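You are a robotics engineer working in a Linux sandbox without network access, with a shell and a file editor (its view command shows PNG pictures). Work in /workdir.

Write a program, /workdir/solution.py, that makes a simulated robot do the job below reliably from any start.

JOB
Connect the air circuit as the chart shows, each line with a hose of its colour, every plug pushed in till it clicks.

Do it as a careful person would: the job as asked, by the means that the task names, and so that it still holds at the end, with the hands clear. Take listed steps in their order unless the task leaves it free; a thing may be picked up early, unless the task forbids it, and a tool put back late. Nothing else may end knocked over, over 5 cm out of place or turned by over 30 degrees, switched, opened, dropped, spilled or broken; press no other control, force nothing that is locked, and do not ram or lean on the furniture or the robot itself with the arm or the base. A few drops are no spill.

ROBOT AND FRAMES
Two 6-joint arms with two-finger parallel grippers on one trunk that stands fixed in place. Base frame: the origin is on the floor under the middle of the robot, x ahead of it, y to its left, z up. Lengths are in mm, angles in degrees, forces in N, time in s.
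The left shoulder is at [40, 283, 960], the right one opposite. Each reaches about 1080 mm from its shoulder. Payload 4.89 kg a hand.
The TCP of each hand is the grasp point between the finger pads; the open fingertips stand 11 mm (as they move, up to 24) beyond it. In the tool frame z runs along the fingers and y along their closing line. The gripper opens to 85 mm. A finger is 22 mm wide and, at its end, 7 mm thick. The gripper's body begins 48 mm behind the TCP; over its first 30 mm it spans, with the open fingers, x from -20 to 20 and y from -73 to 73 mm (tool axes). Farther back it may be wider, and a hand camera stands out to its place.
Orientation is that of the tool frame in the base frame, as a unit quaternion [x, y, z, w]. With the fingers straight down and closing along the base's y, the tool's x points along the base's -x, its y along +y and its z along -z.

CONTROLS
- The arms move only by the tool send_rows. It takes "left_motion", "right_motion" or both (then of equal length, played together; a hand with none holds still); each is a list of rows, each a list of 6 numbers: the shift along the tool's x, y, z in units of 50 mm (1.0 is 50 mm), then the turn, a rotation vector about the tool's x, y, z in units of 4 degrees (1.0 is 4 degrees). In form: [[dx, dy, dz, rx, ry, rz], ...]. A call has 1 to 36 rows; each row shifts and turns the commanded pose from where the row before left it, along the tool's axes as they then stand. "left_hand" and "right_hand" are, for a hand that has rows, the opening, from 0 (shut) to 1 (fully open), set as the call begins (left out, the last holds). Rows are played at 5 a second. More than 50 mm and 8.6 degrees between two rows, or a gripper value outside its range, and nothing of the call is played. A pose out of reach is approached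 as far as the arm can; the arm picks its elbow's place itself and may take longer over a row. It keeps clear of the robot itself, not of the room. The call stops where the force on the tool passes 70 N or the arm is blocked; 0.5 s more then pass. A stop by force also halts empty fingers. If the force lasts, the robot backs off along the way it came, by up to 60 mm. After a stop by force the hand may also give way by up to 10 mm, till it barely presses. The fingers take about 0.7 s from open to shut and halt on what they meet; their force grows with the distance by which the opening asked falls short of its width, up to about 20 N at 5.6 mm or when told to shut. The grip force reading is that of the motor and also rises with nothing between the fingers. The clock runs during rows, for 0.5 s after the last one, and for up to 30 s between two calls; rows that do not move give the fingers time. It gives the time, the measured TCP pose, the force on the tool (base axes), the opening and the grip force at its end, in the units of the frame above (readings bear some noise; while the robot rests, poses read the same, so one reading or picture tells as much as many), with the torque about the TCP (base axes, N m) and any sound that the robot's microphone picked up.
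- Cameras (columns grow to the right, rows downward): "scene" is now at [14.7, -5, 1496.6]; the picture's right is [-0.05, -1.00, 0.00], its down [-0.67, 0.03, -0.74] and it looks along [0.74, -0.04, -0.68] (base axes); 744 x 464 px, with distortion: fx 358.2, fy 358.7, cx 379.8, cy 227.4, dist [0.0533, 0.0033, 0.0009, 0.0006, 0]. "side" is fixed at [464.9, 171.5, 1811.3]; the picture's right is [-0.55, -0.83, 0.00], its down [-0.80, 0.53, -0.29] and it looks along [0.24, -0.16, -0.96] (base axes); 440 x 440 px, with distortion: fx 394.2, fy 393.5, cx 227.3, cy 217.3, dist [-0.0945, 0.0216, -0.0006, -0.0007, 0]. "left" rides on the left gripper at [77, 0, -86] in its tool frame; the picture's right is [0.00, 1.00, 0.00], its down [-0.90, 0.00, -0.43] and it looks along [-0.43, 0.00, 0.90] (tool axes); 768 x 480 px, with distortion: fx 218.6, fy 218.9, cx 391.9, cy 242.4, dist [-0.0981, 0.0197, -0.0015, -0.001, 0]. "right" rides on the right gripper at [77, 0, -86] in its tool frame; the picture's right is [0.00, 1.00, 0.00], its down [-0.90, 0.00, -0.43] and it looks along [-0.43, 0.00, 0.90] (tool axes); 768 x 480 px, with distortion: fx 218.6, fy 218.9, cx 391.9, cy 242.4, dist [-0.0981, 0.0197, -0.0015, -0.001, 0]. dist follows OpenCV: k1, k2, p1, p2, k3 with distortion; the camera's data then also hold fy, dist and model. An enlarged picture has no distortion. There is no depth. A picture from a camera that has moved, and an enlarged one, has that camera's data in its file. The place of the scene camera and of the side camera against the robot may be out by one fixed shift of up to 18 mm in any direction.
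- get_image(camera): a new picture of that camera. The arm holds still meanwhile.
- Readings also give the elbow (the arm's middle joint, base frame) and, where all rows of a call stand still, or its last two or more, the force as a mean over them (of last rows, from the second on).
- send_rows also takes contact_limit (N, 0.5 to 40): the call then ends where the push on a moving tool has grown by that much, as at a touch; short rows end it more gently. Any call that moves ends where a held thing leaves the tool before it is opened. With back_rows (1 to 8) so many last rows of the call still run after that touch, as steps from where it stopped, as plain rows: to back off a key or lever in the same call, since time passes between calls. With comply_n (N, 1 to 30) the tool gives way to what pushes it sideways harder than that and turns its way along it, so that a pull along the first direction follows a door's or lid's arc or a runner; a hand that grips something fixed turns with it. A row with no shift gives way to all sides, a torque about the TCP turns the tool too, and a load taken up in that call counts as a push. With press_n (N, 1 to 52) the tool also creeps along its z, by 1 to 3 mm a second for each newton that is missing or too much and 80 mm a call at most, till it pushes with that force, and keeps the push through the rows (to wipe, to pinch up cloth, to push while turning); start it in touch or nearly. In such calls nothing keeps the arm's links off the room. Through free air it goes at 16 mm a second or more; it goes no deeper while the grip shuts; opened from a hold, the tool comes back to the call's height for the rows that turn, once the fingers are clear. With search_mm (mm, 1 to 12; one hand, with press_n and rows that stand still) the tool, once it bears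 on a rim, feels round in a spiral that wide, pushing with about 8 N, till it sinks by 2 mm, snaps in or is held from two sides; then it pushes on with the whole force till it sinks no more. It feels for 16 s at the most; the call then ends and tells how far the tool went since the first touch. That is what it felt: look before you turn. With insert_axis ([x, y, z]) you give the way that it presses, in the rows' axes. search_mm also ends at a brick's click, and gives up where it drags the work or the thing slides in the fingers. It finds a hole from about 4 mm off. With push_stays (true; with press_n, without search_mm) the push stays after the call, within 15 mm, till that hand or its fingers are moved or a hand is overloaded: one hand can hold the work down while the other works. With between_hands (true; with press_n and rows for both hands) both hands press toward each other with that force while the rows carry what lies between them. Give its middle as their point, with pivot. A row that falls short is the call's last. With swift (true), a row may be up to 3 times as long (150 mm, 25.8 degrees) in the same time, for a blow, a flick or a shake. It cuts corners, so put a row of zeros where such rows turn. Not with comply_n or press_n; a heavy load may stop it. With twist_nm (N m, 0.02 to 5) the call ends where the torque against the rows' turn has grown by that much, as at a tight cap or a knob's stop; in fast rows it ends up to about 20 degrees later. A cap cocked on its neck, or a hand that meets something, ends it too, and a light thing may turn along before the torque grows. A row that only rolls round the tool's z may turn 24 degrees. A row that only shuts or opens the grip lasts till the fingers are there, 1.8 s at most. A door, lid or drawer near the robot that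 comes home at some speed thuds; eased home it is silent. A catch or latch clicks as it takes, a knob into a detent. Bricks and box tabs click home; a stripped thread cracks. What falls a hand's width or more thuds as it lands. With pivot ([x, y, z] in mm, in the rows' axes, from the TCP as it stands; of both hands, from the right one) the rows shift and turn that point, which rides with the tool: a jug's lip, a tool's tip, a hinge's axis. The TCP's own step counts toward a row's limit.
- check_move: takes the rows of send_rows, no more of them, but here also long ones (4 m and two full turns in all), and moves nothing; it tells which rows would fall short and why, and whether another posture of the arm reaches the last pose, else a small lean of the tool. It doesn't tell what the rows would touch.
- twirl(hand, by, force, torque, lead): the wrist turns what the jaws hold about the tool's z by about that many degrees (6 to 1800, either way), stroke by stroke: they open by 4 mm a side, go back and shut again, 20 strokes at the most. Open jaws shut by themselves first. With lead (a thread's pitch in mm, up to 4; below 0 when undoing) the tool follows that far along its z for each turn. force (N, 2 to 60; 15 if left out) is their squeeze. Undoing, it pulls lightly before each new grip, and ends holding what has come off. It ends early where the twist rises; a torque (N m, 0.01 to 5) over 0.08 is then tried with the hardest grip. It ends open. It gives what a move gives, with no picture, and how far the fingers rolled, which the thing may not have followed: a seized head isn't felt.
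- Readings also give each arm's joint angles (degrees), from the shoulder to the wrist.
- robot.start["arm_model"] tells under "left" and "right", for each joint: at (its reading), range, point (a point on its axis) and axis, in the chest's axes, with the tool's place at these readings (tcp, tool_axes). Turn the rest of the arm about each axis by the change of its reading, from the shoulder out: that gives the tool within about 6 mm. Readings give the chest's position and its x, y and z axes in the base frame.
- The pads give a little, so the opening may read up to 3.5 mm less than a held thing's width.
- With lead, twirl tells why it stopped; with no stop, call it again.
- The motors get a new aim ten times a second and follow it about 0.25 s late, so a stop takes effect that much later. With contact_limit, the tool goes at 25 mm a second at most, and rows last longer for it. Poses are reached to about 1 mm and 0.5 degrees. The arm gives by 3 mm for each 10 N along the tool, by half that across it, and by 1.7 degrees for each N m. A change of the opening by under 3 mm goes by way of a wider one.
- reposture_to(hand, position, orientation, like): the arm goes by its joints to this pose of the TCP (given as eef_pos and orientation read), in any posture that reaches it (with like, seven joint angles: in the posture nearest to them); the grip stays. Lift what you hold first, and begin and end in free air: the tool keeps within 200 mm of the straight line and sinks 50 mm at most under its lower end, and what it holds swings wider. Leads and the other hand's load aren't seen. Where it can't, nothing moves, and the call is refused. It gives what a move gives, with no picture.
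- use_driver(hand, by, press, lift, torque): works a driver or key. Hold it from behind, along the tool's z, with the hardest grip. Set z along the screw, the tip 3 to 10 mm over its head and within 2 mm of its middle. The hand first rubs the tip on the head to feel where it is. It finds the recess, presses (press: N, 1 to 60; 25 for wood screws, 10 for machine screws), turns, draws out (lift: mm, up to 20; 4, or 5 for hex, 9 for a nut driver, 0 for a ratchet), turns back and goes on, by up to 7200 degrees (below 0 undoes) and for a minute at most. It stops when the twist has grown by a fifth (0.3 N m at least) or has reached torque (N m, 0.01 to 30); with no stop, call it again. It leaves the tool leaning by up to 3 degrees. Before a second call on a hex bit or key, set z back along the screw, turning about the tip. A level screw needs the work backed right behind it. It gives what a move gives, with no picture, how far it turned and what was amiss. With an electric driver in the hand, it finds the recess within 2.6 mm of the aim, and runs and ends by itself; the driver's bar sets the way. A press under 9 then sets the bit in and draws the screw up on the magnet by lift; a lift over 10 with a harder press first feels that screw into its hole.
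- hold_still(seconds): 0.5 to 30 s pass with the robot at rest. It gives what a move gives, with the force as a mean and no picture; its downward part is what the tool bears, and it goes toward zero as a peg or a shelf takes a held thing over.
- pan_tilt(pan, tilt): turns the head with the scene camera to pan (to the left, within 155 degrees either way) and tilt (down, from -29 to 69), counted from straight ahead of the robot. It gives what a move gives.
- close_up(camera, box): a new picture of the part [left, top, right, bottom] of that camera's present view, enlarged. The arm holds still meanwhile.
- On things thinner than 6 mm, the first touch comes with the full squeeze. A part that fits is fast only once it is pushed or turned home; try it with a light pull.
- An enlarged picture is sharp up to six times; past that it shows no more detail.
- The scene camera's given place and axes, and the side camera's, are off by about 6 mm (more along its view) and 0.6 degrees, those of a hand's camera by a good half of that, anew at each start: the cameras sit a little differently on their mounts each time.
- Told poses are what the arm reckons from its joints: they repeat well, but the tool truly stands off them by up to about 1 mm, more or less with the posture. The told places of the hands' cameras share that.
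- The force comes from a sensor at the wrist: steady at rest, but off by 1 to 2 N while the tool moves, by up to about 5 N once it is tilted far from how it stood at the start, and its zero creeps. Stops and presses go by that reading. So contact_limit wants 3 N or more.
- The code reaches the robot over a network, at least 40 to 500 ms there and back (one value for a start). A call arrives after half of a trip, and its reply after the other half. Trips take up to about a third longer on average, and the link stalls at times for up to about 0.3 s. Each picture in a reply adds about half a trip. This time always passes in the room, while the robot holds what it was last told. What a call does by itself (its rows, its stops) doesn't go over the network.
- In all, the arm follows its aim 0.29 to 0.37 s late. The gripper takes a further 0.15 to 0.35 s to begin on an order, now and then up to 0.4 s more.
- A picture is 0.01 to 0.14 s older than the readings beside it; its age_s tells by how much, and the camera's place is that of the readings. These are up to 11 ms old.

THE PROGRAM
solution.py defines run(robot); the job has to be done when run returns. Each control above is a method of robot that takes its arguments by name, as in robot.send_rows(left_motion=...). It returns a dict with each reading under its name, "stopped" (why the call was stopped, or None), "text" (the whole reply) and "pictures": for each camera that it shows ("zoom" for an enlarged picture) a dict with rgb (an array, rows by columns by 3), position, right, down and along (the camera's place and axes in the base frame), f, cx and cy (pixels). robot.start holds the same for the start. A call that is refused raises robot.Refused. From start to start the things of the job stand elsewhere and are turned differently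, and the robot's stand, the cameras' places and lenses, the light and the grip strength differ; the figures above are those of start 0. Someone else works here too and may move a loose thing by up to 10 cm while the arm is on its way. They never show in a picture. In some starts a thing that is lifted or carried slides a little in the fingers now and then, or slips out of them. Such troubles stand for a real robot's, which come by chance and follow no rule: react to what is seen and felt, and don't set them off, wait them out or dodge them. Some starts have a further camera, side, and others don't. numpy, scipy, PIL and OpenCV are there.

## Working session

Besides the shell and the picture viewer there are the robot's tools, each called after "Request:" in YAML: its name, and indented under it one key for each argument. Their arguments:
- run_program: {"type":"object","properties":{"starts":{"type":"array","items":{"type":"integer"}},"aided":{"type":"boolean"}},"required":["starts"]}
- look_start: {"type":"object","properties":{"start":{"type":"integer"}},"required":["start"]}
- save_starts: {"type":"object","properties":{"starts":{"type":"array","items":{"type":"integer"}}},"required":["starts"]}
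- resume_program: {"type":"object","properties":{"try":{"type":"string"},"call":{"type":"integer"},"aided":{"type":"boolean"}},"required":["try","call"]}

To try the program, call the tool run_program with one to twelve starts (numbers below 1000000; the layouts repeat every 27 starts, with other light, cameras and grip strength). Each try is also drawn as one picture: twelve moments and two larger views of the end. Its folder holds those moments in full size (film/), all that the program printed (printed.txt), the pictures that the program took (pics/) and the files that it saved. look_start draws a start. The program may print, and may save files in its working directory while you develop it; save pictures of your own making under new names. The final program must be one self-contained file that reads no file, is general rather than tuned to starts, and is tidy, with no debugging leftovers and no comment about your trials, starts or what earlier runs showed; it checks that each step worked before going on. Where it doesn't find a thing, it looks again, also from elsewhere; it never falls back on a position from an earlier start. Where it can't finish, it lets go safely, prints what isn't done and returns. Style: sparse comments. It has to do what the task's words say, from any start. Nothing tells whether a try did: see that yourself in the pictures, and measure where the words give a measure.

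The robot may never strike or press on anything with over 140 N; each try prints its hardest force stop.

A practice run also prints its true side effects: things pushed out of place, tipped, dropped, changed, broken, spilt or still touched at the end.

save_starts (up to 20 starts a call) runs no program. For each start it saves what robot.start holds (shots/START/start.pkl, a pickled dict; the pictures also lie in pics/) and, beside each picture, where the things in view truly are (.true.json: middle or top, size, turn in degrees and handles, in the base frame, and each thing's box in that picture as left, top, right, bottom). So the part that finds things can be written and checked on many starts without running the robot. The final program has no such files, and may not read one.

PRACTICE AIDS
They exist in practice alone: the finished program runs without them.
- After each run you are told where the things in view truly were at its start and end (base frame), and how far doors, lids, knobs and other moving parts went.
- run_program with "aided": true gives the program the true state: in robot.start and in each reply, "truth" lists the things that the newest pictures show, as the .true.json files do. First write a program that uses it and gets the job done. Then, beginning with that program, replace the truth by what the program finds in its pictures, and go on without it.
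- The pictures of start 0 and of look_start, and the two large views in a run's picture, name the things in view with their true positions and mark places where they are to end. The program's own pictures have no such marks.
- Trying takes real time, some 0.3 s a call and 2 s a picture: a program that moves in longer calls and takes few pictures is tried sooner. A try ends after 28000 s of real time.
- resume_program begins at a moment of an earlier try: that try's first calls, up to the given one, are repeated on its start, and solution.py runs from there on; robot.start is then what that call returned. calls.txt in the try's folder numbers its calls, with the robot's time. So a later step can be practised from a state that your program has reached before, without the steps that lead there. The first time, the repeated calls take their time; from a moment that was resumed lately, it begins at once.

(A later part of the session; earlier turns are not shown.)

Request:
run_program:
  starts: [18914,44217,69517,94818,120118,145418,170718,196019,221302,246591,271902,12164]

```text
start 18914: the program ran to its end; ended at 848 s after 347 calls; force stops 0; side effects: none; picture: runs/016_start18914/film.png
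truly, at the start (base frame, mm): air hose middle [700.0, -220.0, 744.0]; hose plug middle [680.0, -48.0, 747.0], turned 1.0 degrees; hose plug middle [717.0, -392.0, 747.0], turned 179.0 degrees; air hose middle [695.0, 310.0, 744.0]; hose plug middle [675.0, 482.0, 747.0], turned 8.0 degrees; hose plug middle [707.0, 137.0, 747.0], turned 180.0 degrees; air hose middle [789.0, 101.0, 745.0]; hose plug middle [802.0, 274.0, 747.0], turned -9.0 degrees; hose plug middle [802.0, -71.0, 747.0], turned -172.0 degrees; air hose middle [746.0, 214.0, 744.0]; hose plug middle [783.0, 383.0, 747.0], turned -11.0 degrees; hose plug middle [711.0, 44.0, 747.0], turned 168.0 degrees; air hose middle [735.0, -239.0, 746.0]; hose plug middle [757.0, -72.0, 747.0], turned 6.0 degrees; hose plug middle [650.0, -385.0, 747.0], turned 141.0 degrees
truly, at the end (base frame, mm): air hose middle [752.0, 64.0, 766.0]; hose plug middle [843.0, 130.0, 778.0], turned -90.0 degrees; hose plug middle [842.0, 0.0, 778.0], turned -90.0 degrees; air hose middle [752.0, 234.0, 764.0]; hose plug middle [843.0, 300.0, 778.0], turned -90.0 degrees; hose plug middle [843.0, 170.0, 778.0], turned -90.0 degrees; air hose middle [769.0, 151.0, 773.0]; hose plug middle [842.0, 259.0, 778.0], turned -89.0 degrees; hose plug middle [842.0, 40.0, 778.0], turned -90.0 degrees; air hose middle [760.0, -175.0, 769.0]; hose plug middle [842.0, -80.0, 778.0], turned -90.0 degrees; hose plug middle [842.0, -270.0, 778.0], turned -90.0 degrees; air hose middle [752.0, -106.0, 765.0]; hose plug middle [842.0, -40.0, 778.0], turned -90.0 degrees; hose plug middle [842.0, -170.0, 778.0], turned -90.0 degrees

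start 44217: the program ran to its end; ended at 1015 s after 379 calls; force stops 0; side effects: none; picture: runs/016_start44217/film.png
truly, at the start (base frame, mm): air hose middle [816.0, -265.0, 744.0]; hose plug middle [829.0, -92.0, 747.0], turned -5.0 degrees; hose plug middle [799.0, -438.0, 747.0], turned 175.0 degrees; air hose middle [671.0, 151.0, 744.0]; hose plug middle [659.0, 324.0, 747.0], turned 4.0 degrees; hose plug middle [686.0, -22.0, 747.0], turned -176.0 degrees; air hose middle [800.0, 219.0, 744.0]; hose plug middle [813.0, 392.0, 747.0], turned -5.0 degrees; hose plug middle [784.0, 46.0, 747.0], turned 175.0 degrees; air hose middle [833.0, 305.0, 744.0]; hose plug middle [832.0, 478.0, 747.0], turned 1.0 degrees; hose plug middle [837.0, 131.0, 747.0], turned -179.0 degrees; air hose middle [684.0, -214.0, 744.0]; hose plug middle [634.0, -48.0, 747.0], turned 16.0 degrees; hose plug middle [731.0, -381.0, 747.0], turned -164.0 degrees
truly, at the end (base frame, mm): air hose middle [751.0, 234.0, 771.0]; hose plug middle [843.0, 300.0, 778.0], turned -90.0 degrees; hose plug middle [842.0, 170.0, 779.0], turned -91.0 degrees; air hose middle [752.0, 64.0, 764.0]; hose plug middle [842.0, 130.0, 778.0], turned -90.0 degrees; hose plug middle [842.0, 0.0, 778.0], turned -90.0 degrees; air hose middle [769.0, 150.0, 771.0]; hose plug middle [843.0, 260.0, 778.0], turned -90.0 degrees; hose plug middle [842.0, 40.0, 778.0], turned -90.0 degrees; air hose middle [759.0, -176.0, 776.0]; hose plug middle [842.0, -80.0, 778.0], turned 90.0 degrees; hose plug middle [842.0, -270.0, 778.0], turned 91.0 degrees; air hose middle [752.0, -105.0, 767.0]; hose plug middle [842.0, -40.0, 778.0], turned -90.0 degrees; hose plug middle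 [842.0, -170.0, 778.0], turned -90.0 degrees

start 69517: the program ran to its end; ended at 885 s after 352 calls; force stops 0; side effects: none; picture: runs/016_start69517/film.png
truly, at the start (base frame, mm): air hose middle [769.0, -270.0, 746.0]; hose plug middle [848.0, -117.0, 748.0], turned -37.0 degrees; hose plug middle [721.0, -436.0, 747.0], turned 170.0 degrees; air hose middle [630.0, 281.0, 744.0]; hose plug middle [632.0, 454.0, 747.0], turned 0.0 degrees; hose plug middle [630.0, 107.0, 747.0], turned 180.0 degrees; air hose middle [794.0, 278.0, 744.0]; hose plug middle [760.0, 447.0, 747.0], turned 3.0 degrees; hose plug middle [824.0, 108.0, 747.0], turned -175.0 degrees; air hose middle [788.0, 250.0, 746.0]; hose plug middle [849.0, 413.0, 747.0], turned -17.0 degrees; hose plug middle [731.0, 86.0, 747.0], turned 161.0 degrees; air hose middle [800.0, -244.0, 744.0]; hose plug middle [757.0, -77.0, 747.0], turned 13.0 degrees; hose plug middle [830.0, -415.0, 747.0], turned -172.0 degrees
truly, at the end (base frame, mm): air hose middle [752.0, 115.0, 774.0]; hose plug middle [842.0, 179.0, 778.0], turned 91.0 degrees; hose plug middle [842.0, 50.0, 778.0], turned 89.0 degrees; air hose middle [752.0, 284.0, 766.0]; hose plug middle [842.0, 350.0, 778.0], turned -90.0 degrees; hose plug middle [842.0, 220.0, 778.0], turned -90.0 degrees; air hose middle [768.0, 200.0, 773.0]; hose plug middle [843.0, 309.0, 778.0], turned -89.0 degrees; hose plug middle [842.0, 90.0, 778.0], turned -91.0 degrees; air hose middle [752.0, -55.0, 768.0]; hose plug middle [842.0, 10.0, 778.0], turned -90.0 degrees; hose plug middle [842.0, -120.0, 778.0], turned -90.0 degrees; air hose middle [760.0, -125.0, 772.0]; hose plug middle [842.0, -30.0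, 778.0], turned -90.0 degrees; hose plug middle [842.0, -220.0, 778.0], turned -90.0 degrees

start 94818: the program ran to its end; ended at 892 s after 319 calls; force stops 0; side effects: none; picture: runs/016_start94818/film.png
truly, at the start (base frame, mm): air hose middle [742.0, -177.0, 744.0]; hose plug middle [687.0, -13.0, 747.0], turned 17.0 degrees; hose plug middle [792.0, -343.0, 747.0], turned -163.0 degrees; air hose middle [713.0, 354.0, 744.0]; hose plug middle [701.0, 528.0, 747.0], turned 4.0 degrees; hose plug middle [728.0, 182.0, 747.0], turned -176.0 degrees; air hose middle [764.0, 269.0, 744.0]; hose plug middle [772.0, 442.0, 747.0], turned -3.0 degrees; hose plug middle [754.0, 96.0, 747.0], turned 177.0 degrees; air hose middle [803.0, 371.0, 744.0]; hose plug middle [782.0, 543.0, 747.0], turned 8.0 degrees; hose plug middle [828.0, 199.0, 747.0], turned -172.0 degrees; air hose middle [776.0, -98.0, 745.0]; hose plug middle [826.0, 68.0, 747.0], turned -17.0 degrees; hose plug middle [712.0, -260.0, 748.0], turned 155.0 degrees
truly, at the end (base frame, mm): air hose middle [751.0, 284.0, 772.0]; hose plug middle [843.0, 350.0, 778.0], turned -90.0 degrees; hose plug middle [842.0, 220.0, 779.0], turned -91.0 degrees; air hose middle [751.0, 114.0, 772.0]; hose plug middle [843.0, 180.0, 778.0], turned -90.0 degrees; hose plug middle [843.0, 50.0, 778.0], turned -90.0 degrees; air hose middle [767.0, 200.0, 771.0]; hose plug middle [842.0, 310.0, 778.0], turned -83.0 degrees; hose plug middle [842.0, 90.0, 778.0], turned -93.0 degrees; air hose middle [752.0, -56.0, 768.0]; hose plug middle [842.0, 10.0, 778.0], turned -90.0 degrees; hose plug middle [842.0, -120.0, 778.0], turned -90.0 degrees; air hose middle [761.0,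 -125.0, 768.0]; hose plug middle [842.0, -30.0, 778.0], turned -90.0 degrees; hose plug middle [842.0, -220.0, 778.0], turned -90.0 degrees

start 120118: the program ran to its end; ended at 604 s after 268 calls; force stops 0; side effects: none; picture: runs/016_start120118/film.png
truly, at the start (base frame, mm): air hose middle [765.0, -208.0, 744.0]; hose plug middle [816.0, -43.0, 747.0], turned -18.0 degrees; hose plug middle [710.0, -373.0, 747.0], turned 162.0 degrees; air hose middle [646.0, 213.0, 744.0]; hose plug middle [653.0, 386.0, 747.0], turned -2.0 degrees; hose plug middle [642.0, 40.0, 747.0], turned 178.0 degrees; air hose middle [829.0, 227.0, 744.0]; hose plug middle [845.0, 400.0, 747.0], turned -6.0 degrees; hose plug middle [809.0, 55.0, 747.0], turned 174.0 degrees; air hose middle [776.0, 133.0, 744.0]; hose plug middle [799.0, 305.0, 747.0], turned -1.0 degrees; hose plug middle [736.0, -35.0, 747.0], turned 165.0 degrees; air hose middle [837.0, -334.0, 744.0]; hose plug middle [805.0, -163.0, 747.0], turned 8.0 degrees; hose plug middle [875.0, -503.0, 747.0], turned -167.0 degrees
truly, at the end (base frame, mm): air hose middle [751.0, 14.0, 769.0]; hose plug middle [842.0, 80.0, 778.0], turned -90.0 degrees; hose plug middle [842.0, -50.0, 778.0], turned -90.0 degrees; air hose middle [751.0, 183.0, 769.0]; hose plug middle [842.0, 250.0, 778.0], turned -89.0 degrees; hose plug middle [842.0, 120.0, 778.0], turned -90.0 degrees; air hose middle [769.0, 99.0, 769.0]; hose plug middle [842.0, 210.0, 778.0], turned -89.0 degrees; hose plug middle [842.0, -10.0, 778.0], turned -91.0 degrees; air hose middle [751.0, -156.0, 770.0]; hose plug middle [842.0, -90.0, 778.0], turned -90.0 degrees; hose plug middle [842.0, -220.0, 778.0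], turned -90.0 degrees; air hose middle [761.0, -224.0, 768.0]; hose plug middle [842.0, -130.0, 778.0], turned -90.0 degrees; hose plug middle [842.0, -320.0, 778.0], turned -91.0 degrees

start 145418: the program ran to its end; ended at 639 s after 281 calls; force stops 0; side effects: none; picture: runs/016_start145418/film.png
truly, at the start (base frame, mm): air hose middle [668.0, -170.0, 744.0]; hose plug middle [628.0, -1.0, 747.0], turned 13.0 degrees; hose plug middle [705.0, -339.0, 747.0], turned -167.0 degrees; air hose middle [666.0, 350.0, 744.0]; hose plug middle [676.0, 523.0, 747.0], turned -3.0 degrees; hose plug middle [659.0, 176.0, 747.0], turned 177.0 degrees; air hose middle [764.0, 261.0, 744.0]; hose plug middle [749.0, 434.0, 747.0], turned 4.0 degrees; hose plug middle [775.0, 88.0, 748.0], turned -177.0 degrees; air hose middle [757.0, 180.0, 744.0]; hose plug middle [707.0, 346.0, 747.0], turned 17.0 degrees; hose plug middle [811.0, 15.0, 747.0], turned -163.0 degrees; air hose middle [800.0, -254.0, 744.0]; hose plug middle [807.0, -81.0, 747.0], turned -3.0 degrees; hose plug middle [791.0, -428.0, 747.0], turned 177.0 degrees
truly, at the end (base frame, mm): air hose middle [752.0, 284.0, 769.0]; hose plug middle [842.0, 350.0, 777.0], turned -90.0 degrees; hose plug middle [842.0, 220.0, 778.0], turned -90.0 degrees; air hose middle [752.0, 114.0, 765.0]; hose plug middle [843.0, 180.0, 778.0], turned -90.0 degrees; hose plug middle [843.0, 50.0, 778.0], turned -90.0 degrees; air hose middle [769.0, 199.0, 771.0]; hose plug middle [843.0, 310.0, 778.0], turned -90.0 degrees; hose plug middle [842.0, 90.0, 778.0], turned -90.0 degrees; air hose middle [752.0, -52.0, 767.0]; hose plug middle [842.0, 10.0, 778.0], turned -90.0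 degrees; hose plug middle [842.0, -120.0, 778.0], turned -91.0 degrees; air hose middle [761.0, -125.0, 765.0]; hose plug middle [842.0, -30.0, 778.0], turned -90.0 degrees; hose plug middle [842.0, -220.0, 778.0], turned -91.0 degrees

start 170718: the program ran to its end; ended at 643 s after 261 calls; force stops 0; side effects: none; picture: runs/016_start170718/film.png
truly, at the start (base frame, mm): air hose middle [862.0, -258.0, 745.0]; hose plug middle [856.0, -85.0, 747.0], turned -5.0 degrees; hose plug middle [889.0, -429.0, 747.0], turned -166.0 degrees; air hose middle [664.0, 45.0, 744.0]; hose plug middle [669.0, 219.0, 747.0], turned -1.0 degrees; hose plug middle [663.0, -128.0, 747.0], turned 179.0 degrees; air hose middle [825.0, 186.0, 744.0]; hose plug middle [850.0, 357.0, 747.0], turned -9.0 degrees; hose plug middle [798.0, 14.0, 747.0], turned 171.0 degrees; air hose middle [722.0, 110.0, 744.0]; hose plug middle [730.0, 283.0, 747.0], turned -2.0 degrees; hose plug middle [717.0, -64.0, 747.0], turned 178.0 degrees; air hose middle [835.0, -339.0, 744.0]; hose plug middle [783.0, -174.0, 747.0], turned 14.0 degrees; hose plug middle [895.0, -503.0, 747.0], turned -159.0 degrees
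truly, at the end (base frame, mm): air hose middle [801.0, -36.0, 770.0]; hose plug middle [892.0, 30.0, 778.0], turned -89.0 degrees; hose plug middle [892.0, -100.0, 778.0], turned -90.0 degrees; air hose middle [801.0, 133.0, 770.0]; hose plug middle [893.0, 200.0, 778.0], turned -90.0 degrees; hose plug middle [892.0, 70.0, 779.0], turned -90.0 degrees; air hose middle [818.0, 49.0, 770.0]; hose plug middle [892.0, 159.0, 778.0], turned -89.0 degrees; hose plug middle [892.0, -60.0, 778.0], turned -91.0 degrees; air hose middle [802.0, -206.0, 768.0]; hose plug middle [892.0, -140.0, 778.0], turned -90.0 degrees; hose plug middle [892.0, -270.0, 778.0], turned -90.0 degrees; air hose middle [811.0, -274.0, 768.0]; hose plug middle [892.0, -180.0, 778.0], turned -90.0 degrees; hose plug middle [892.0, -370.0, 778.0], turned -91.0 degrees

start 196019: the program ran to its end; ended at 809 s after 314 calls; force stops 0; side effects: none; picture: runs/016_start196019/film.png
truly, at the start (base frame, mm): air hose middle [760.0, -318.0, 744.0]; hose plug middle [718.0, -149.0, 747.0], turned 14.0 degrees; hose plug middle [798.0, -487.0, 747.0], turned -166.0 degrees; air hose middle [634.0, 188.0, 744.0]; hose plug middle [619.0, 361.0, 747.0], turned 5.0 degrees; hose plug middle [651.0, 15.0, 747.0], turned -175.0 degrees; air hose middle [782.0, 239.0, 744.0]; hose plug middle [776.0, 412.0, 747.0], turned 1.0 degrees; hose plug middle [784.0, 65.0, 747.0], turned -179.0 degrees; air hose middle [706.0, 196.0, 744.0]; hose plug middle [708.0, 370.0, 747.0], turned 0.0 degrees; hose plug middle [707.0, 22.0, 747.0], turned 180.0 degrees; air hose middle [780.0, -130.0, 745.0]; hose plug middle [822.0, 37.0, 747.0], turned -11.0 degrees; hose plug middle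 [709.0, -287.0, 748.0], turned 150.0 degrees
truly, at the end (base frame, mm): air hose middle [752.0, 233.0, 768.0]; hose plug middle [843.0, 300.0, 778.0], turned -90.0 degrees; hose plug middle [842.0, 170.0, 778.0], turned -90.0 degrees; air hose middle [752.0, 63.0, 768.0]; hose plug middle [843.0, 130.0, 778.0], turned -90.0 degrees; hose plug middle [842.0, 0.0, 778.0], turned -90.0 degrees; air hose middle [769.0, 149.0, 769.0]; hose plug middle [843.0, 259.0, 778.0], turned -90.0 degrees; hose plug middle [842.0, 40.0, 778.0], turned -90.0 degrees; air hose middle [752.0, -105.0, 768.0]; hose plug middle [842.0, -40.0, 778.0], turned -90.0 degrees; hose plug middle [842.0, -170.0, 778.0], turned -90.0 degrees; air hose middle [761.0, -175.0, 770.0]; hose plug middle [842.0, -80.0, 778.0], turned -90.0 degrees; hose plug middle [842.0, -270.0, 778.0], turned -89.0 degrees

start 221302: the program ran to its end; ended at 977 s after 402 calls; force stops 0; side effects: none; picture: runs/016_start221302/film.png
truly, at the start (base frame, mm): air hose middle [794.0, -278.0, 746.0]; hose plug middle [828.0, -108.0, 747.0], turned 167.0 degrees; hose plug middle [786.0, -451.0, 747.0], turned -1.0 degrees; air hose middle [754.0, 346.0, 744.0]; hose plug middle [726.0, 517.0, 747.0], turned 10.0 degrees; hose plug middle [785.0, 175.0, 747.0], turned -170.0 degrees; air hose middle [822.0, 207.0, 744.0]; hose plug middle [806.0, 380.0, 747.0], turned 5.0 degrees; hose plug middle [834.0, 34.0, 747.0], turned -175.0 degrees; air hose middle [653.0, 229.0, 744.0]; hose plug middle [629.0, 401.0, 747.0], turned 9.0 degrees; hose plug middle [681.0, 57.0, 747.0], turned -171.0 degrees; air hose middle [769.0, -162.0, 746.0]; hose plug middle [752.0, 9.0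, 747.0], turned -3.0 degrees; hose plug middle [819.0, -327.0, 748.0], turned -157.0 degrees
truly, at the end (base frame, mm): air hose middle [753.0, 115.0, 769.0]; hose plug middle [842.0, 180.0, 778.0], turned -93.0 degrees; hose plug middle [842.0, 50.0, 778.0], turned -91.0 degrees; air hose middle [751.0, 283.0, 770.0]; hose plug middle [842.0, 350.0, 778.0], turned -90.0 degrees; hose plug middle [843.0, 220.0, 778.0], turned -90.0 degrees; air hose middle [769.0, 201.0, 770.0]; hose plug middle [843.0, 310.0, 778.0], turned -90.0 degrees; hose plug middle [842.0, 90.0, 778.0], turned -91.0 degrees; air hose middle [753.0, -68.0, 768.0]; hose plug middle [842.0, 9.0, 778.0], turned -87.0 degrees; hose plug middle [842.0, -121.0, 778.0], turned -89.0 degrees; air hose middle [762.0, -118.0, 784.0]; hose plug middle [842.0, -30.0, 778.0], turned 90.0 degrees; hose plug middle [842.0, -220.0, 778.0], turned 100.0 degrees

start 246591: the program ran to its end; ended at 757 s after 299 calls; force stops 0; side effects: none; picture: runs/016_start246591/film.png
truly, at the start (base frame, mm): air hose middle [772.0, -179.0, 744.0]; hose plug middle [825.0, -13.0, 747.0], turned -19.0 degrees; hose plug middle [719.0, -344.0, 747.0], turned 163.0 degrees; air hose middle [768.0, 283.0, 745.0]; hose plug middle [778.0, 455.0, 747.0], turned 1.0 degrees; hose plug middle [728.0, 115.0, 748.0], turned 158.0 degrees; air hose middle [794.0, 195.0, 745.0]; hose plug middle [872.0, 350.0, 747.0], turned -21.0 degrees; hose plug middle [694.0, 55.0, 747.0], turned 138.0 degrees; air hose middle [763.0, 43.0, 744.0]; hose plug middle [728.0, 213.0, 747.0], turned 10.0 degrees; hose plug middle [817.0, -121.0, 747.0], turned -157.0 degrees; air hose middle [730.0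, -259.0, 744.0]; hose plug middle [713.0, -86.0, 747.0], turned 5.0 degrees; hose plug middle [745.0, -432.0, 747.0], turned -175.0 degrees
truly, at the end (base frame, mm): air hose middle [752.0, 16.0, 769.0]; hose plug middle [842.0, 80.0, 778.0], turned 90.0 degrees; hose plug middle [842.0, -50.0, 778.0], turned 90.0 degrees; air hose middle [751.0, 185.0, 776.0]; hose plug middle [843.0, 250.0, 778.0], turned 90.0 degrees; hose plug middle [842.0, 120.0, 778.0], turned 91.0 degrees; air hose middle [768.0, 99.0, 777.0]; hose plug middle [842.0, 209.0, 778.0], turned 94.0 degrees; hose plug middle [842.0, -10.0, 778.0], turned 90.0 degrees; air hose middle [760.0, -226.0, 771.0]; hose plug middle [842.0, -130.0, 779.0], turned -87.0 degrees; hose plug middle [842.0, -320.0, 778.0], turned -91.0 degrees; air hose middle [752.0, -156.0, 767.0]; hose plug middle [842.0, -90.0, 778.0], turned -90.0 degrees; hose plug middle [842.0, -220.0, 778.0], turned -90.0 degrees

start 271902: the program ran to its end; ended at 726 s after 315 calls; force stops 0; side effects: none; picture: runs/016_start271902/film.png
truly, at the start (base frame, mm): air hose middle [768.0, -275.0, 744.0]; hose plug middle [706.0, -113.0, 747.0], turned 18.0 degrees; hose plug middle [830.0, -437.0, 747.0], turned -160.0 degrees; air hose middle [616.0, 132.0, 744.0]; hose plug middle [629.0, 305.0, 747.0], turned -4.0 degrees; hose plug middle [606.0, -41.0, 747.0], turned 176.0 degrees; air hose middle [801.0, 108.0, 744.0]; hose plug middle [776.0, 280.0, 747.0], turned 8.0 degrees; hose plug middle [823.0, -64.0, 747.0], turned -172.0 degrees; air hose middle [731.0, 273.0, 744.0]; hose plug middle [690.0, 442.0, 747.0], turned 14.0 degrees; hose plug middle [776.0, 106.0, 747.0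], turned -166.0 degrees; air hose middle [777.0, -286.0, 746.0]; hose plug middle [782.0, -113.0, 747.0], turned 3.0 degrees; hose plug middle [751.0, -457.0, 747.0], turned 167.0 degrees
truly, at the end (base frame, mm): air hose middle [755.0, 244.0, 765.0]; hose plug middle [842.0, 300.0, 777.0], turned -90.0 degrees; hose plug middle [842.0, 170.0, 778.0], turned -90.0 degrees; air hose middle [751.0, 64.0, 770.0]; hose plug middle [843.0, 130.0, 778.0], turned -90.0 degrees; hose plug middle [842.0, 0.0, 779.0], turned -90.0 degrees; air hose middle [768.0, 151.0, 769.0]; hose plug middle [842.0, 259.0, 778.0], turned -89.0 degrees; hose plug middle [842.0, 40.0, 778.0], turned -91.0 degrees; air hose middle [752.0, -106.0, 767.0]; hose plug middle [842.0, -40.0, 778.0], turned -90.0 degrees; hose plug middle [842.0, -170.0, 778.0], turned -90.0 degrees; air hose middle [761.0, -175.0, 769.0]; hose plug middle [842.0, -80.0, 778.0], turned -89.0 degrees; hose plug middle [842.0, -270.0, 778.0], turned -90.0 degrees

start 12164: the program ran to its end; ended at 1063 s after 364 calls; force stops 0; side effects: none; picture: runs/016_start12164/film.png
truly, at the start (base frame, mm): air hose middle [700.0, -220.0, 744.0]; hose plug middle [680.0, -48.0, 747.0], turned 1.0 degrees; hose plug middle [717.0, -392.0, 747.0], turned 179.0 degrees; air hose middle [695.0, 310.0, 744.0]; hose plug middle [675.0, 482.0, 747.0], turned 8.0 degrees; hose plug middle [707.0, 137.0, 747.0], turned 180.0 degrees; air hose middle [789.0, 101.0, 745.0]; hose plug middle [802.0, 274.0, 747.0], turned -9.0 degrees; hose plug middle [802.0, -71.0, 747.0], turned -172.0 degrees; air hose middle [746.0, 214.0, 744.0]; hose plug middle [783.0, 383.0, 747.0], turned -11.0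 degrees; hose plug middle [711.0, 44.0, 747.0], turned 168.0 degrees; air hose middle [735.0, -239.0, 746.0]; hose plug middle [757.0, -72.0, 747.0], turned 6.0 degrees; hose plug middle [650.0, -385.0, 747.0], turned 141.0 degrees
truly, at the end (base frame, mm): air hose middle [752.0, 64.0, 768.0]; hose plug middle [843.0, 130.0, 778.0], turned -90.0 degrees; hose plug middle [842.0, 0.0, 778.0], turned -90.0 degrees; air hose middle [752.0, 234.0, 767.0]; hose plug middle [843.0, 300.0, 778.0], turned -90.0 degrees; hose plug middle [842.0, 170.0, 778.0], turned -90.0 degrees; air hose middle [775.0, 158.0, 780.0]; hose plug middle [843.0, 259.0, 778.0], turned -90.0 degrees; hose plug middle [842.0, 40.0, 779.0], turned -92.0 degrees; air hose middle [760.0, -175.0, 770.0]; hose plug middle [842.0, -80.0, 778.0], turned -90.0 degrees; hose plug middle [842.0, -270.0, 778.0], turned -91.0 degrees; air hose middle [752.0, -106.0, 766.0]; hose plug middle [842.0, -40.0, 778.0], turned -90.0 degrees; hose plug middle [842.0, -170.0, 778.0], turned -90.0 degrees
```

```bash
cd /workdir && ls runs | tail -20 && cat dev/sum.sh && dev/sum.sh 016 | cut -c1-220 | head -150
```

```text
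015_start2027
015_start3000
015_start4055
015_start5002
015_start6002
015_start7029
015_start8110
015_start9002
016_start120118
016_start12164
016_start145418
016_start170718
016_start18914
016_start196019
016_start221302
016_start246591
016_start271902
016_start44217
016_start69517
016_start94818
#!/bin/bash
# summary of a run
for d in /workdir/runs/$1_*; do echo "${d##*start}: $(grep SEQ $d/log.txt) flaws $(grep -c FLAWS $d/log.txt) feel $(grep -c FEEL $d/log.txt) $(grep '^!!' $d/log.txt | sed 's/!! Trying anew, since //' | sort | uniq -c | tr -s ' ' | tr '\n' ';') $(grep -o "heard: [a-z]*" $d/log.txt | grep -v snap | sort | uniq -c | tr -s ' '| tr '\n' ';')"; done
120118: [604] SEQ hCCCCCCCCCC flaws 0 feel 1  
12164: [1063] SEQ sCCsCCCCsCsg!gCCC flaws 0 feel 1  1 the hose is held back.; 
145418: [639] SEQ CCCsCCChCCCC flaws 0 feel 1  
170718: [643] SEQ CCCCsCCCCCC flaws 0 feel 0  
18914: [848] SEQ sCCsCCCCsCggCsCC flaws 0 feel 0  
196019: [808] SEQ sCCshCCsCCCCCC flaws 0 feel 0  
221302: [977] SEQ ssCCCChCCshCCshhCC flaws 6 feel 1  
246591: [757] SEQ sCCCChhCCCCCC flaws 0 feel 2  
271902: [726] SEQ sCCCCssCgCCCCC flaws 0 feel 1  
44217: [1015] SEQ ssCCsCChsCCshCCsCC flaws 0 feel 1  
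69517: [885] SEQ sCCCgCssCCCghCCC flaws 1 feel 3  
94818: [892] SEQ hshCCCCCCC!sCCCC flaws 0 feel 1  1 the plug is not where it was seen.; 
```

```bash
cd /workdir && wc -l src/*.py && cat src/a_geom.py
```

```text
  333 src/a_geom.py
  296 src/b_see.py
  166 src/c_arm.py
  435 src/d_plan.py
  532 src/e_job.py
 1762 total
"""Connects the air circuit: reads the chart, then plugs in one hose end after the other."""
import contextlib
import copy
import itertools
from dataclasses import dataclass

import cv2
import numpy as np
from scipy import ndimage
from scipy.optimize import least_squares
from scipy.spatial import cKDTree
from scipy.spatial.transform import Rotation

UP = np.array([0.0, 0.0, 1.0])
HANDS = ("left", "right")
COLOURS = ("blue", "yellow", "red")

# Sizes of the parts in mm. Rail frame: x into the ports, y to the left, origin
# on the line of the ports' mouths, in the middle of the control valve.
PORT_NAMES = ("START 1", "START 2", "MANIFOLD A", "MANIFOLD B", "CONTROL 14",
              "CONTROL 1", "CONTROL 4", "CONTROL 2", "CYLINDER OUT", "CYLINDER IN")
PORT_Y = np.array([320, 280, 190, 150, 60, 20, -20, -60, -150, -250.0])
PORT_HEIGHT = 38.0
BENCH_HEIGHT = 740.0
RING_RADIUS, RING_DEPTH = 7.8, 4.0
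# Along a plug, from the middle of its coloured sleeve.
SLEEVE_RADIUS, SLEEVE_HALF, BOOT_RADIUS = 7.0, 12.0, 4.6
BOOT_END, COLLAR_END, STEM_END = -20.0, 15.0, 29.0
HOSE_RADIUS, HOSE_LENGTH, LOOP_SAG = 3.0, 300.0, 16.0


class Trouble(Exception):
    """A step did not work out."""


class Snag(Trouble):
    """What the hand carries is held back."""


def unit(v):
    v = np.asarray(v, float)
    return v / np.linalg.norm(v, axis=-1, keepdims=True)


def wrap(angle):
    return (angle + 180.0) % 360.0 - 180.0


def heading(yaw):
    a = np.radians(yaw)
    return np.stack([np.cos(a), np.sin(a), np.zeros_like(a)], -1)


def yaw_of(v):
    v = np.asarray(v)
    return np.degrees(np.arctan2(v[..., 1], v[..., 0]))


def turn(yaw, pitch=0.0):
    """Axes whose x points along yaw and rises by pitch."""
    a, b = np.radians(yaw), np.radians(pitch)
    ca, sa, cb, sb = np.cos(a), np.sin(a), np.cos(b), np.sin(b)
    return np.array([[ca * cb, -sa, -ca * sb], [sa * cb, ca, -sa * sb], [sb, 0.0, cb]])


def spin(vector):
    return Rotation.from_rotvec(np.radians(vector)).as_matrix()


def tool_axes(yaw, lean=0.0, roll=0.0):
    """Fingers down, leaning toward yaw, closing across it; the camera trails behind."""
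    return turn(yaw) @ spin([roll, 0, 0]) @ turn(0, lean) @ np.diag([-1.0, 1.0, -1.0])


def lattice(*axes):
    return np.stack(np.meshgrid(*axes, indexing="ij"), -1).reshape(-1, len(axes)).astype(float)


# ---------------------------------------------------------------- pictures

class View:
    """A picture with its camera."""

    def __init__(self, pic):
        self.rgb = np.asarray(pic["rgb"])
        self.pos = np.array(pic["position"], float)
        self.axes = np.column_stack([pic["right"], pic["down"], pic["along"]]).astype(float)
        self.f = np.array([pic["f"], pic.get("fy", pic["f"])], float)
        self.centre = np.array([pic["cx"], pic["cy"]], float)
        self.dist = None if pic.get("dist") is None else np.array(pic["dist"], float)

    def placed(self, pos, axes):
        view = copy.copy(self)
        view.pos, view.axes = pos, axes
        return view

    def project(self, points):
        q = (np.asarray(points, float) - self.pos) @ self.axes
        n = q[..., :2] / np.maximum(q[..., 2:], 1.0)
        if self.dist is not None:
            r2 = (n * n).sum(-1, keepdims=True)
            n = n * (1 + self.dist[0] * r2 + self.dist[1] * r2 * r2)
        return self.centre + n * self.f

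    def rays(self, pixels):
        n = bent = (np.asarray(pixels, float) - self.centre) / self.f
        if self.dist is not None:
            for _ in range(8):
                r2 = (n * n).sum(-1, keepdims=True)
                n = bent / (1 + self.dist[0] * r2 + self.dist[1] * r2 * r2)
        return n @ self.axes[:, :2].T + self.axes[:, 2]

    def at_height(self, pixels, z):
        d = self.rays(pixels)
        return self.pos + d * (z - self.pos[2]) / np.minimum(d[..., 2:], -1e-3)

    def scale(self, points):
        """Pixels to the mm at these points."""
        return self.f[0] / ((np.asarray(points) - self.pos) @ self.axes[:, 2])

    def shows(self, points, margin=2):
        u = self.project(points)
        return ((u > margin) & (u < np.array(self.rgb.shape[1::-1]) - 1 - margin)).all(-1)

    def cover(self, points):
        """Mask of the convex body with these corners."""
        mask = np.zeros(self.rgb.shape[:2], np.uint8)
        pixels = np.clip(self.project(points), -1e4, 1e4).round().astype(np.int32)
        cv2.fillConvexPoly(mask, cv2.convexHull(pixels), 1)
        return mask > 0

    def darkness(self):
        return -np.log(blur(self.rgb.max(2), 1.0) + 8)


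def blur(image, sigma):
    return cv2.GaussianBlur(image.astype(np.float32), (0, 0), sigma)


def sample(image, pixels):
    return ndimage.map_coordinates(image, [pixels[..., 1], pixels[..., 0]], order=1, mode="nearest")


def rim(view, points, tangents, inside):
    """Pixels of contour points, and their normals away from the inside."""
    u = view.project(points)
    t = view.project(points + 0.1 * tangents) - u
    n = unit(np.c_[t[:, 1], -t[:, 0]] + 1e-9)
    return u, n * np.sign(((u - view.project(inside)) * n).sum(1) + 1e-9)[:, None]


def cylinder_rim(view, origin, axes, radius, x0, x1, count=12):
    eye = (view.pos - origin) @ axes
    mid = np.arctan2(eye[2], eye[1])
    half = np.arccos(min(1.0, radius / np.hypot(eye[1], eye[2])))
    t = np.linspace(-1, 1, count + 2)[1:-1]
    arcs = [mid + np.pi + t * (np.pi - half) if seen else mid + t * half
            for seen in (eye[0] < x0, eye[0] > x1)]
    side = np.linspace(x0, x1, max(2, int((x1 - x0) / 2)) + 2)[1:-1]
    a = np.concatenate(arcs + [np.full(len(side), mid + s * half) for s in (-1, 1)])
    x = np.concatenate([np.full(count, x0), np.full(count, x1), side, side])
    tangents = np.c_[0 * a, -np.sin(a), np.cos(a)]
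    tangents[2 * count:] = (1, 0, 0)
    points = np.c_[x, radius * np.cos(a), radius * np.sin(a)]
    return rim(view, origin + points @ axes.T, tangents @ axes.T, origin + axes[:, 0] * (x0 + x1) / 2)


def join_rims(rims):
    return tuple(np.vstack(part) for part in zip(*rims))


def thinned(outline, step):
    return lambda x: tuple(part[::step] for part in outline(x))


def outline_contrast(image, outline, x, gap):
    """How far the image falls across the outline, on average."""
    u, n = outline(x)
    return np.clip(sample(image, u - gap * n) - sample(image, u + gap * n), -0.5, 0.5).mean()


def seek_outline(image, outline, guesses, span, gap, cap):
    """The guess and pixel shift at which the image falls most steeply across the outline."""
    step = max(1, int(gap * 0.7))
    shifts = lattice(*(np.arange(-s, s + 1, step) for s in span)).astype(int)
    top = np.array(image.shape[::-1]) - 1
    best = (-np.inf, None, None)
    for guess in guesses:
        u, n = outline(guess)
        inner, outer = (np.clip((u + s * gap * n).round().astype(int) + shifts[:, None], 0, top) for s in (-1, 1))
        fall = image[inner[..., 1], inner[..., 0]] - image[outer[..., 1], outer[..., 0]]
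        score = np.clip(fall, -cap, cap).mean(1)
        if score.max() > best[0]:
            best = (score.max(), np.array(guess, float), u + shifts[score.argmax()])
    _, guess, pixels = best
    return least_squares(lambda x: np.r_[(outline(x)[0] - pixels).ravel(), x - guess], guess).x


def fit_outline(shots, x, reaches, spread, sharp, prior=None):
    """Draws outlines onto the falling edges of their images. Gives the fit and the share that matches."""
    x = np.array(x, float)
    prior = x.copy() if prior is None else np.array(prior, float)
    for reach in reaches:
        found = []
        for image, outline in shots:
            u, n = outline(x)
            s = np.arange(-reach, reach + 0.01, 0.25)
            slope = -np.gradient(sample(image, u[:, None] + s[:, None] * n[:, None]), 0.25, axis=1)
            k = (slope * np.exp(-0.5 * (s / reach) ** 2)).argmax(1)
            weight = np.clip(slope[np.arange(len(k)), k] / sharp, 0, 1)
            seen = ((u > 3) & (u < np.array(image.shape[::-1]) - 4)).all(1)
            weight[(k == 0) | (k == len(s) - 1) | ~seen] = 0
            found.append((outline, u + s[k, None] * n, n, weight, seen))

        def misses(p):
            return np.concatenate([((outline(p)[0] - edge) * n).sum(1) for outline, edge, n, _, _ in found])

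        weight, seen = (np.concatenate([f[i] for f in found]) for i in (3, 4))
        soft = max(0.7, reach / 5)

        def residuals(p):
            r = misses(p) * weight
            return np.r_[np.sign(r) * soft * np.sqrt(np.log1p((r / soft) ** 2)), (p - prior) / spread]

        x = x + least_squares(lambda d: residuals(x + d), np.zeros(len(x)), max_nfev=12).x
    good = (np.abs(misses(x)) < 1.5) & (weight > 0.5)
    return x, good.sum() / max(seen.sum(), 1)


# ---------------------------------------------------------------- hand camera and rail

def finger_contour():
    """Edges of the fully open pads in the tool frame, with tangents and inner points."""
    rows = []
    for side in (-1, 1):
        inner, outer, middle = side * 42.7, side * 50.1, (0, side * 47, -5)
        rows += [((x, inner, 10.6), (1, 0, 0), middle) for x in np.linspace(-4, 4, 8)]
        rows += [((-11, inner, z), (0, 0, 1), middle) for z in np.linspace(-12, 2, 8)]
        rows += [((10.1, side * y, 8.5), (0, 1, 0), middle) for y in np.linspace(44, 48.5, 8)]
        rows += [((11, outer, z), (0, 0, 1), middle) for z in np.linspace(0, 4, 4)]
    return [np.array(part, float) for part in zip(*rows)]


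def fit_mount(view):
    """Corrects a hand camera, given in the tool frame, by the sight of its open fingers."""
    contour = finger_contour()

    def camera(x):
        return view.placed(view.pos + x[:3], view.axes @ spin([0, 0, x[3]]))

    def outline(x):
        return rim(camera(x), *contour)

    image = view.darkness()
    depths = [np.r_[d * unit(-view.pos), 0] for d in np.arange(-9, 9.1, 1.5)]
    x = seek_outline(image, outline, depths, (50, 50), 3, 0.4)
    x, match = fit_outline([(image, outline)], x, (6, 4, 3, 3), (10, 10, 10, 0.5), 0.04, np.zeros(4))
    return camera(x), match


@dataclass
class Rail:
    origin: np.ndarray
    yaw: float

    @property
    def table(self):
        return self.origin[2] - PORT_HEIGHT

    def world(self, points):
        return self.origin + np.asarray(points, float) @ turn(self.yaw).T

    def local(self, points):
        return (np.asarray(points, float) - self.origin) @ turn(self.yaw)

    def port(self, index, x=0.0):
        return self.world([x, PORT_Y[index], 0])

    def pose(self):
        return np.r_[self.origin, self.yaw]


def ring_outline(view, ports):
    def outline(x):
        axes = turn(x[3])
        return join_rims(cylinder_rim(view, x[:3] + axes[:, 1] * PORT_Y[i], axes, RING_RADIUS, 0, RING_DEPTH)
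                         for i in ports)
    return outline


def valve_candidates(view):
    """Rough places of the solid blue patches at bench height, the likeliest first."""
    blue = (colour_scores(view.rgb, np.ones(3))["blue"] > 0.5).astype(np.uint8)
    blue = cv2.morphologyEx(blue, cv2.MORPH_CLOSE, np.ones((3, 3)))
    blue = cv2.morphologyEx(blue, cv2.MORPH_OPEN, np.ones((5, 5)))
    _, _, stats, centres = cv2.connectedComponentsWithStats(blue)
    places = view.at_height(centres[1:], BENCH_HEIGHT + 50)
    sizes = stats[1:, 2:4] / view.scale(places)[:, None]
    misfit = np.abs(np.log(sizes / (170, 65))).sum(1)
    return [places[i] for i in np.argsort(misfit) if misfit[i] < 1.5]


def find_rail(view, valve):
    """The rail in a picture of its whole length, from the rough place of the control valve."""
    outline = ring_outline(view, range(len(PORT_Y)))
    image = view.darkness()
    scale = view.scale(valve)
    guesses = [np.r_[view.pos + (valve - view.pos) * far - turn(yaw) @ [35, 0, 10], yaw]
               for far in np.arange(0.88, 1.125, 0.015) for yaw in np.arange(-16, 16.1, 1.0)]
    x = seek_outline(blur(image, 1.0), thinned(outline, 4), guesses, (int(16 * scale), int(18 * scale)), 3, 0.5)
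    x, match = fit_outline([(image, outline)], x, (4, 3, 2.5), (20, 20, 20, 3), 0.04)
    return Rail(x[:3], x[3]), match


def fit_ports(view, rail, ports, doubt):
    """The rail, whose place is known to within doubt, as a close picture of some of its ports shows it."""
    outline = ring_outline(view, ports)
    image = view.darkness()
    middle = rail.world([0, PORT_Y[ports].mean(), 0])
    guesses = [rail.pose() + np.r_[d * unit(middle - view.pos), 0] for d in np.arange(-doubt, doubt + 1, 3)]
    reach = int(doubt * view.scale(middle))
    x = seek_outline(blur(image, 1.0), thinned(outline, 2), guesses, (reach, reach), 4, 0.4)
    x, match = fit_outline([(image, outline)], x, (7, 4, 3, 2.5), np.array([1, 1, 1, 0.04]) * doubt, 0.04)
    return Rail(x[:3], x[3]), match


def colour_scores(rgb, grey, sigma=0.8):
    """For each hose colour, how purely each pixel has it (about 0 for grey, 1 at most)."""
    r, g, b = np.moveaxis(blur(rgb, sigma) * (np.mean(grey) / grey).astype(np.float32), 2, 0)
    top = np.maximum(np.maximum(r, g), b) + 10
    return {"blue": np.minimum(b - r, 3.5 * (b - g)) / top,
            "yellow": 0.75 * np.minimum(np.minimum(r, 1.25 * g) - b, 4 * (g - 0.5 * r)) / top,
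            "red": np.minimum(r - b, 1.6 * (r - g) - 0.35 * r) / top}
```

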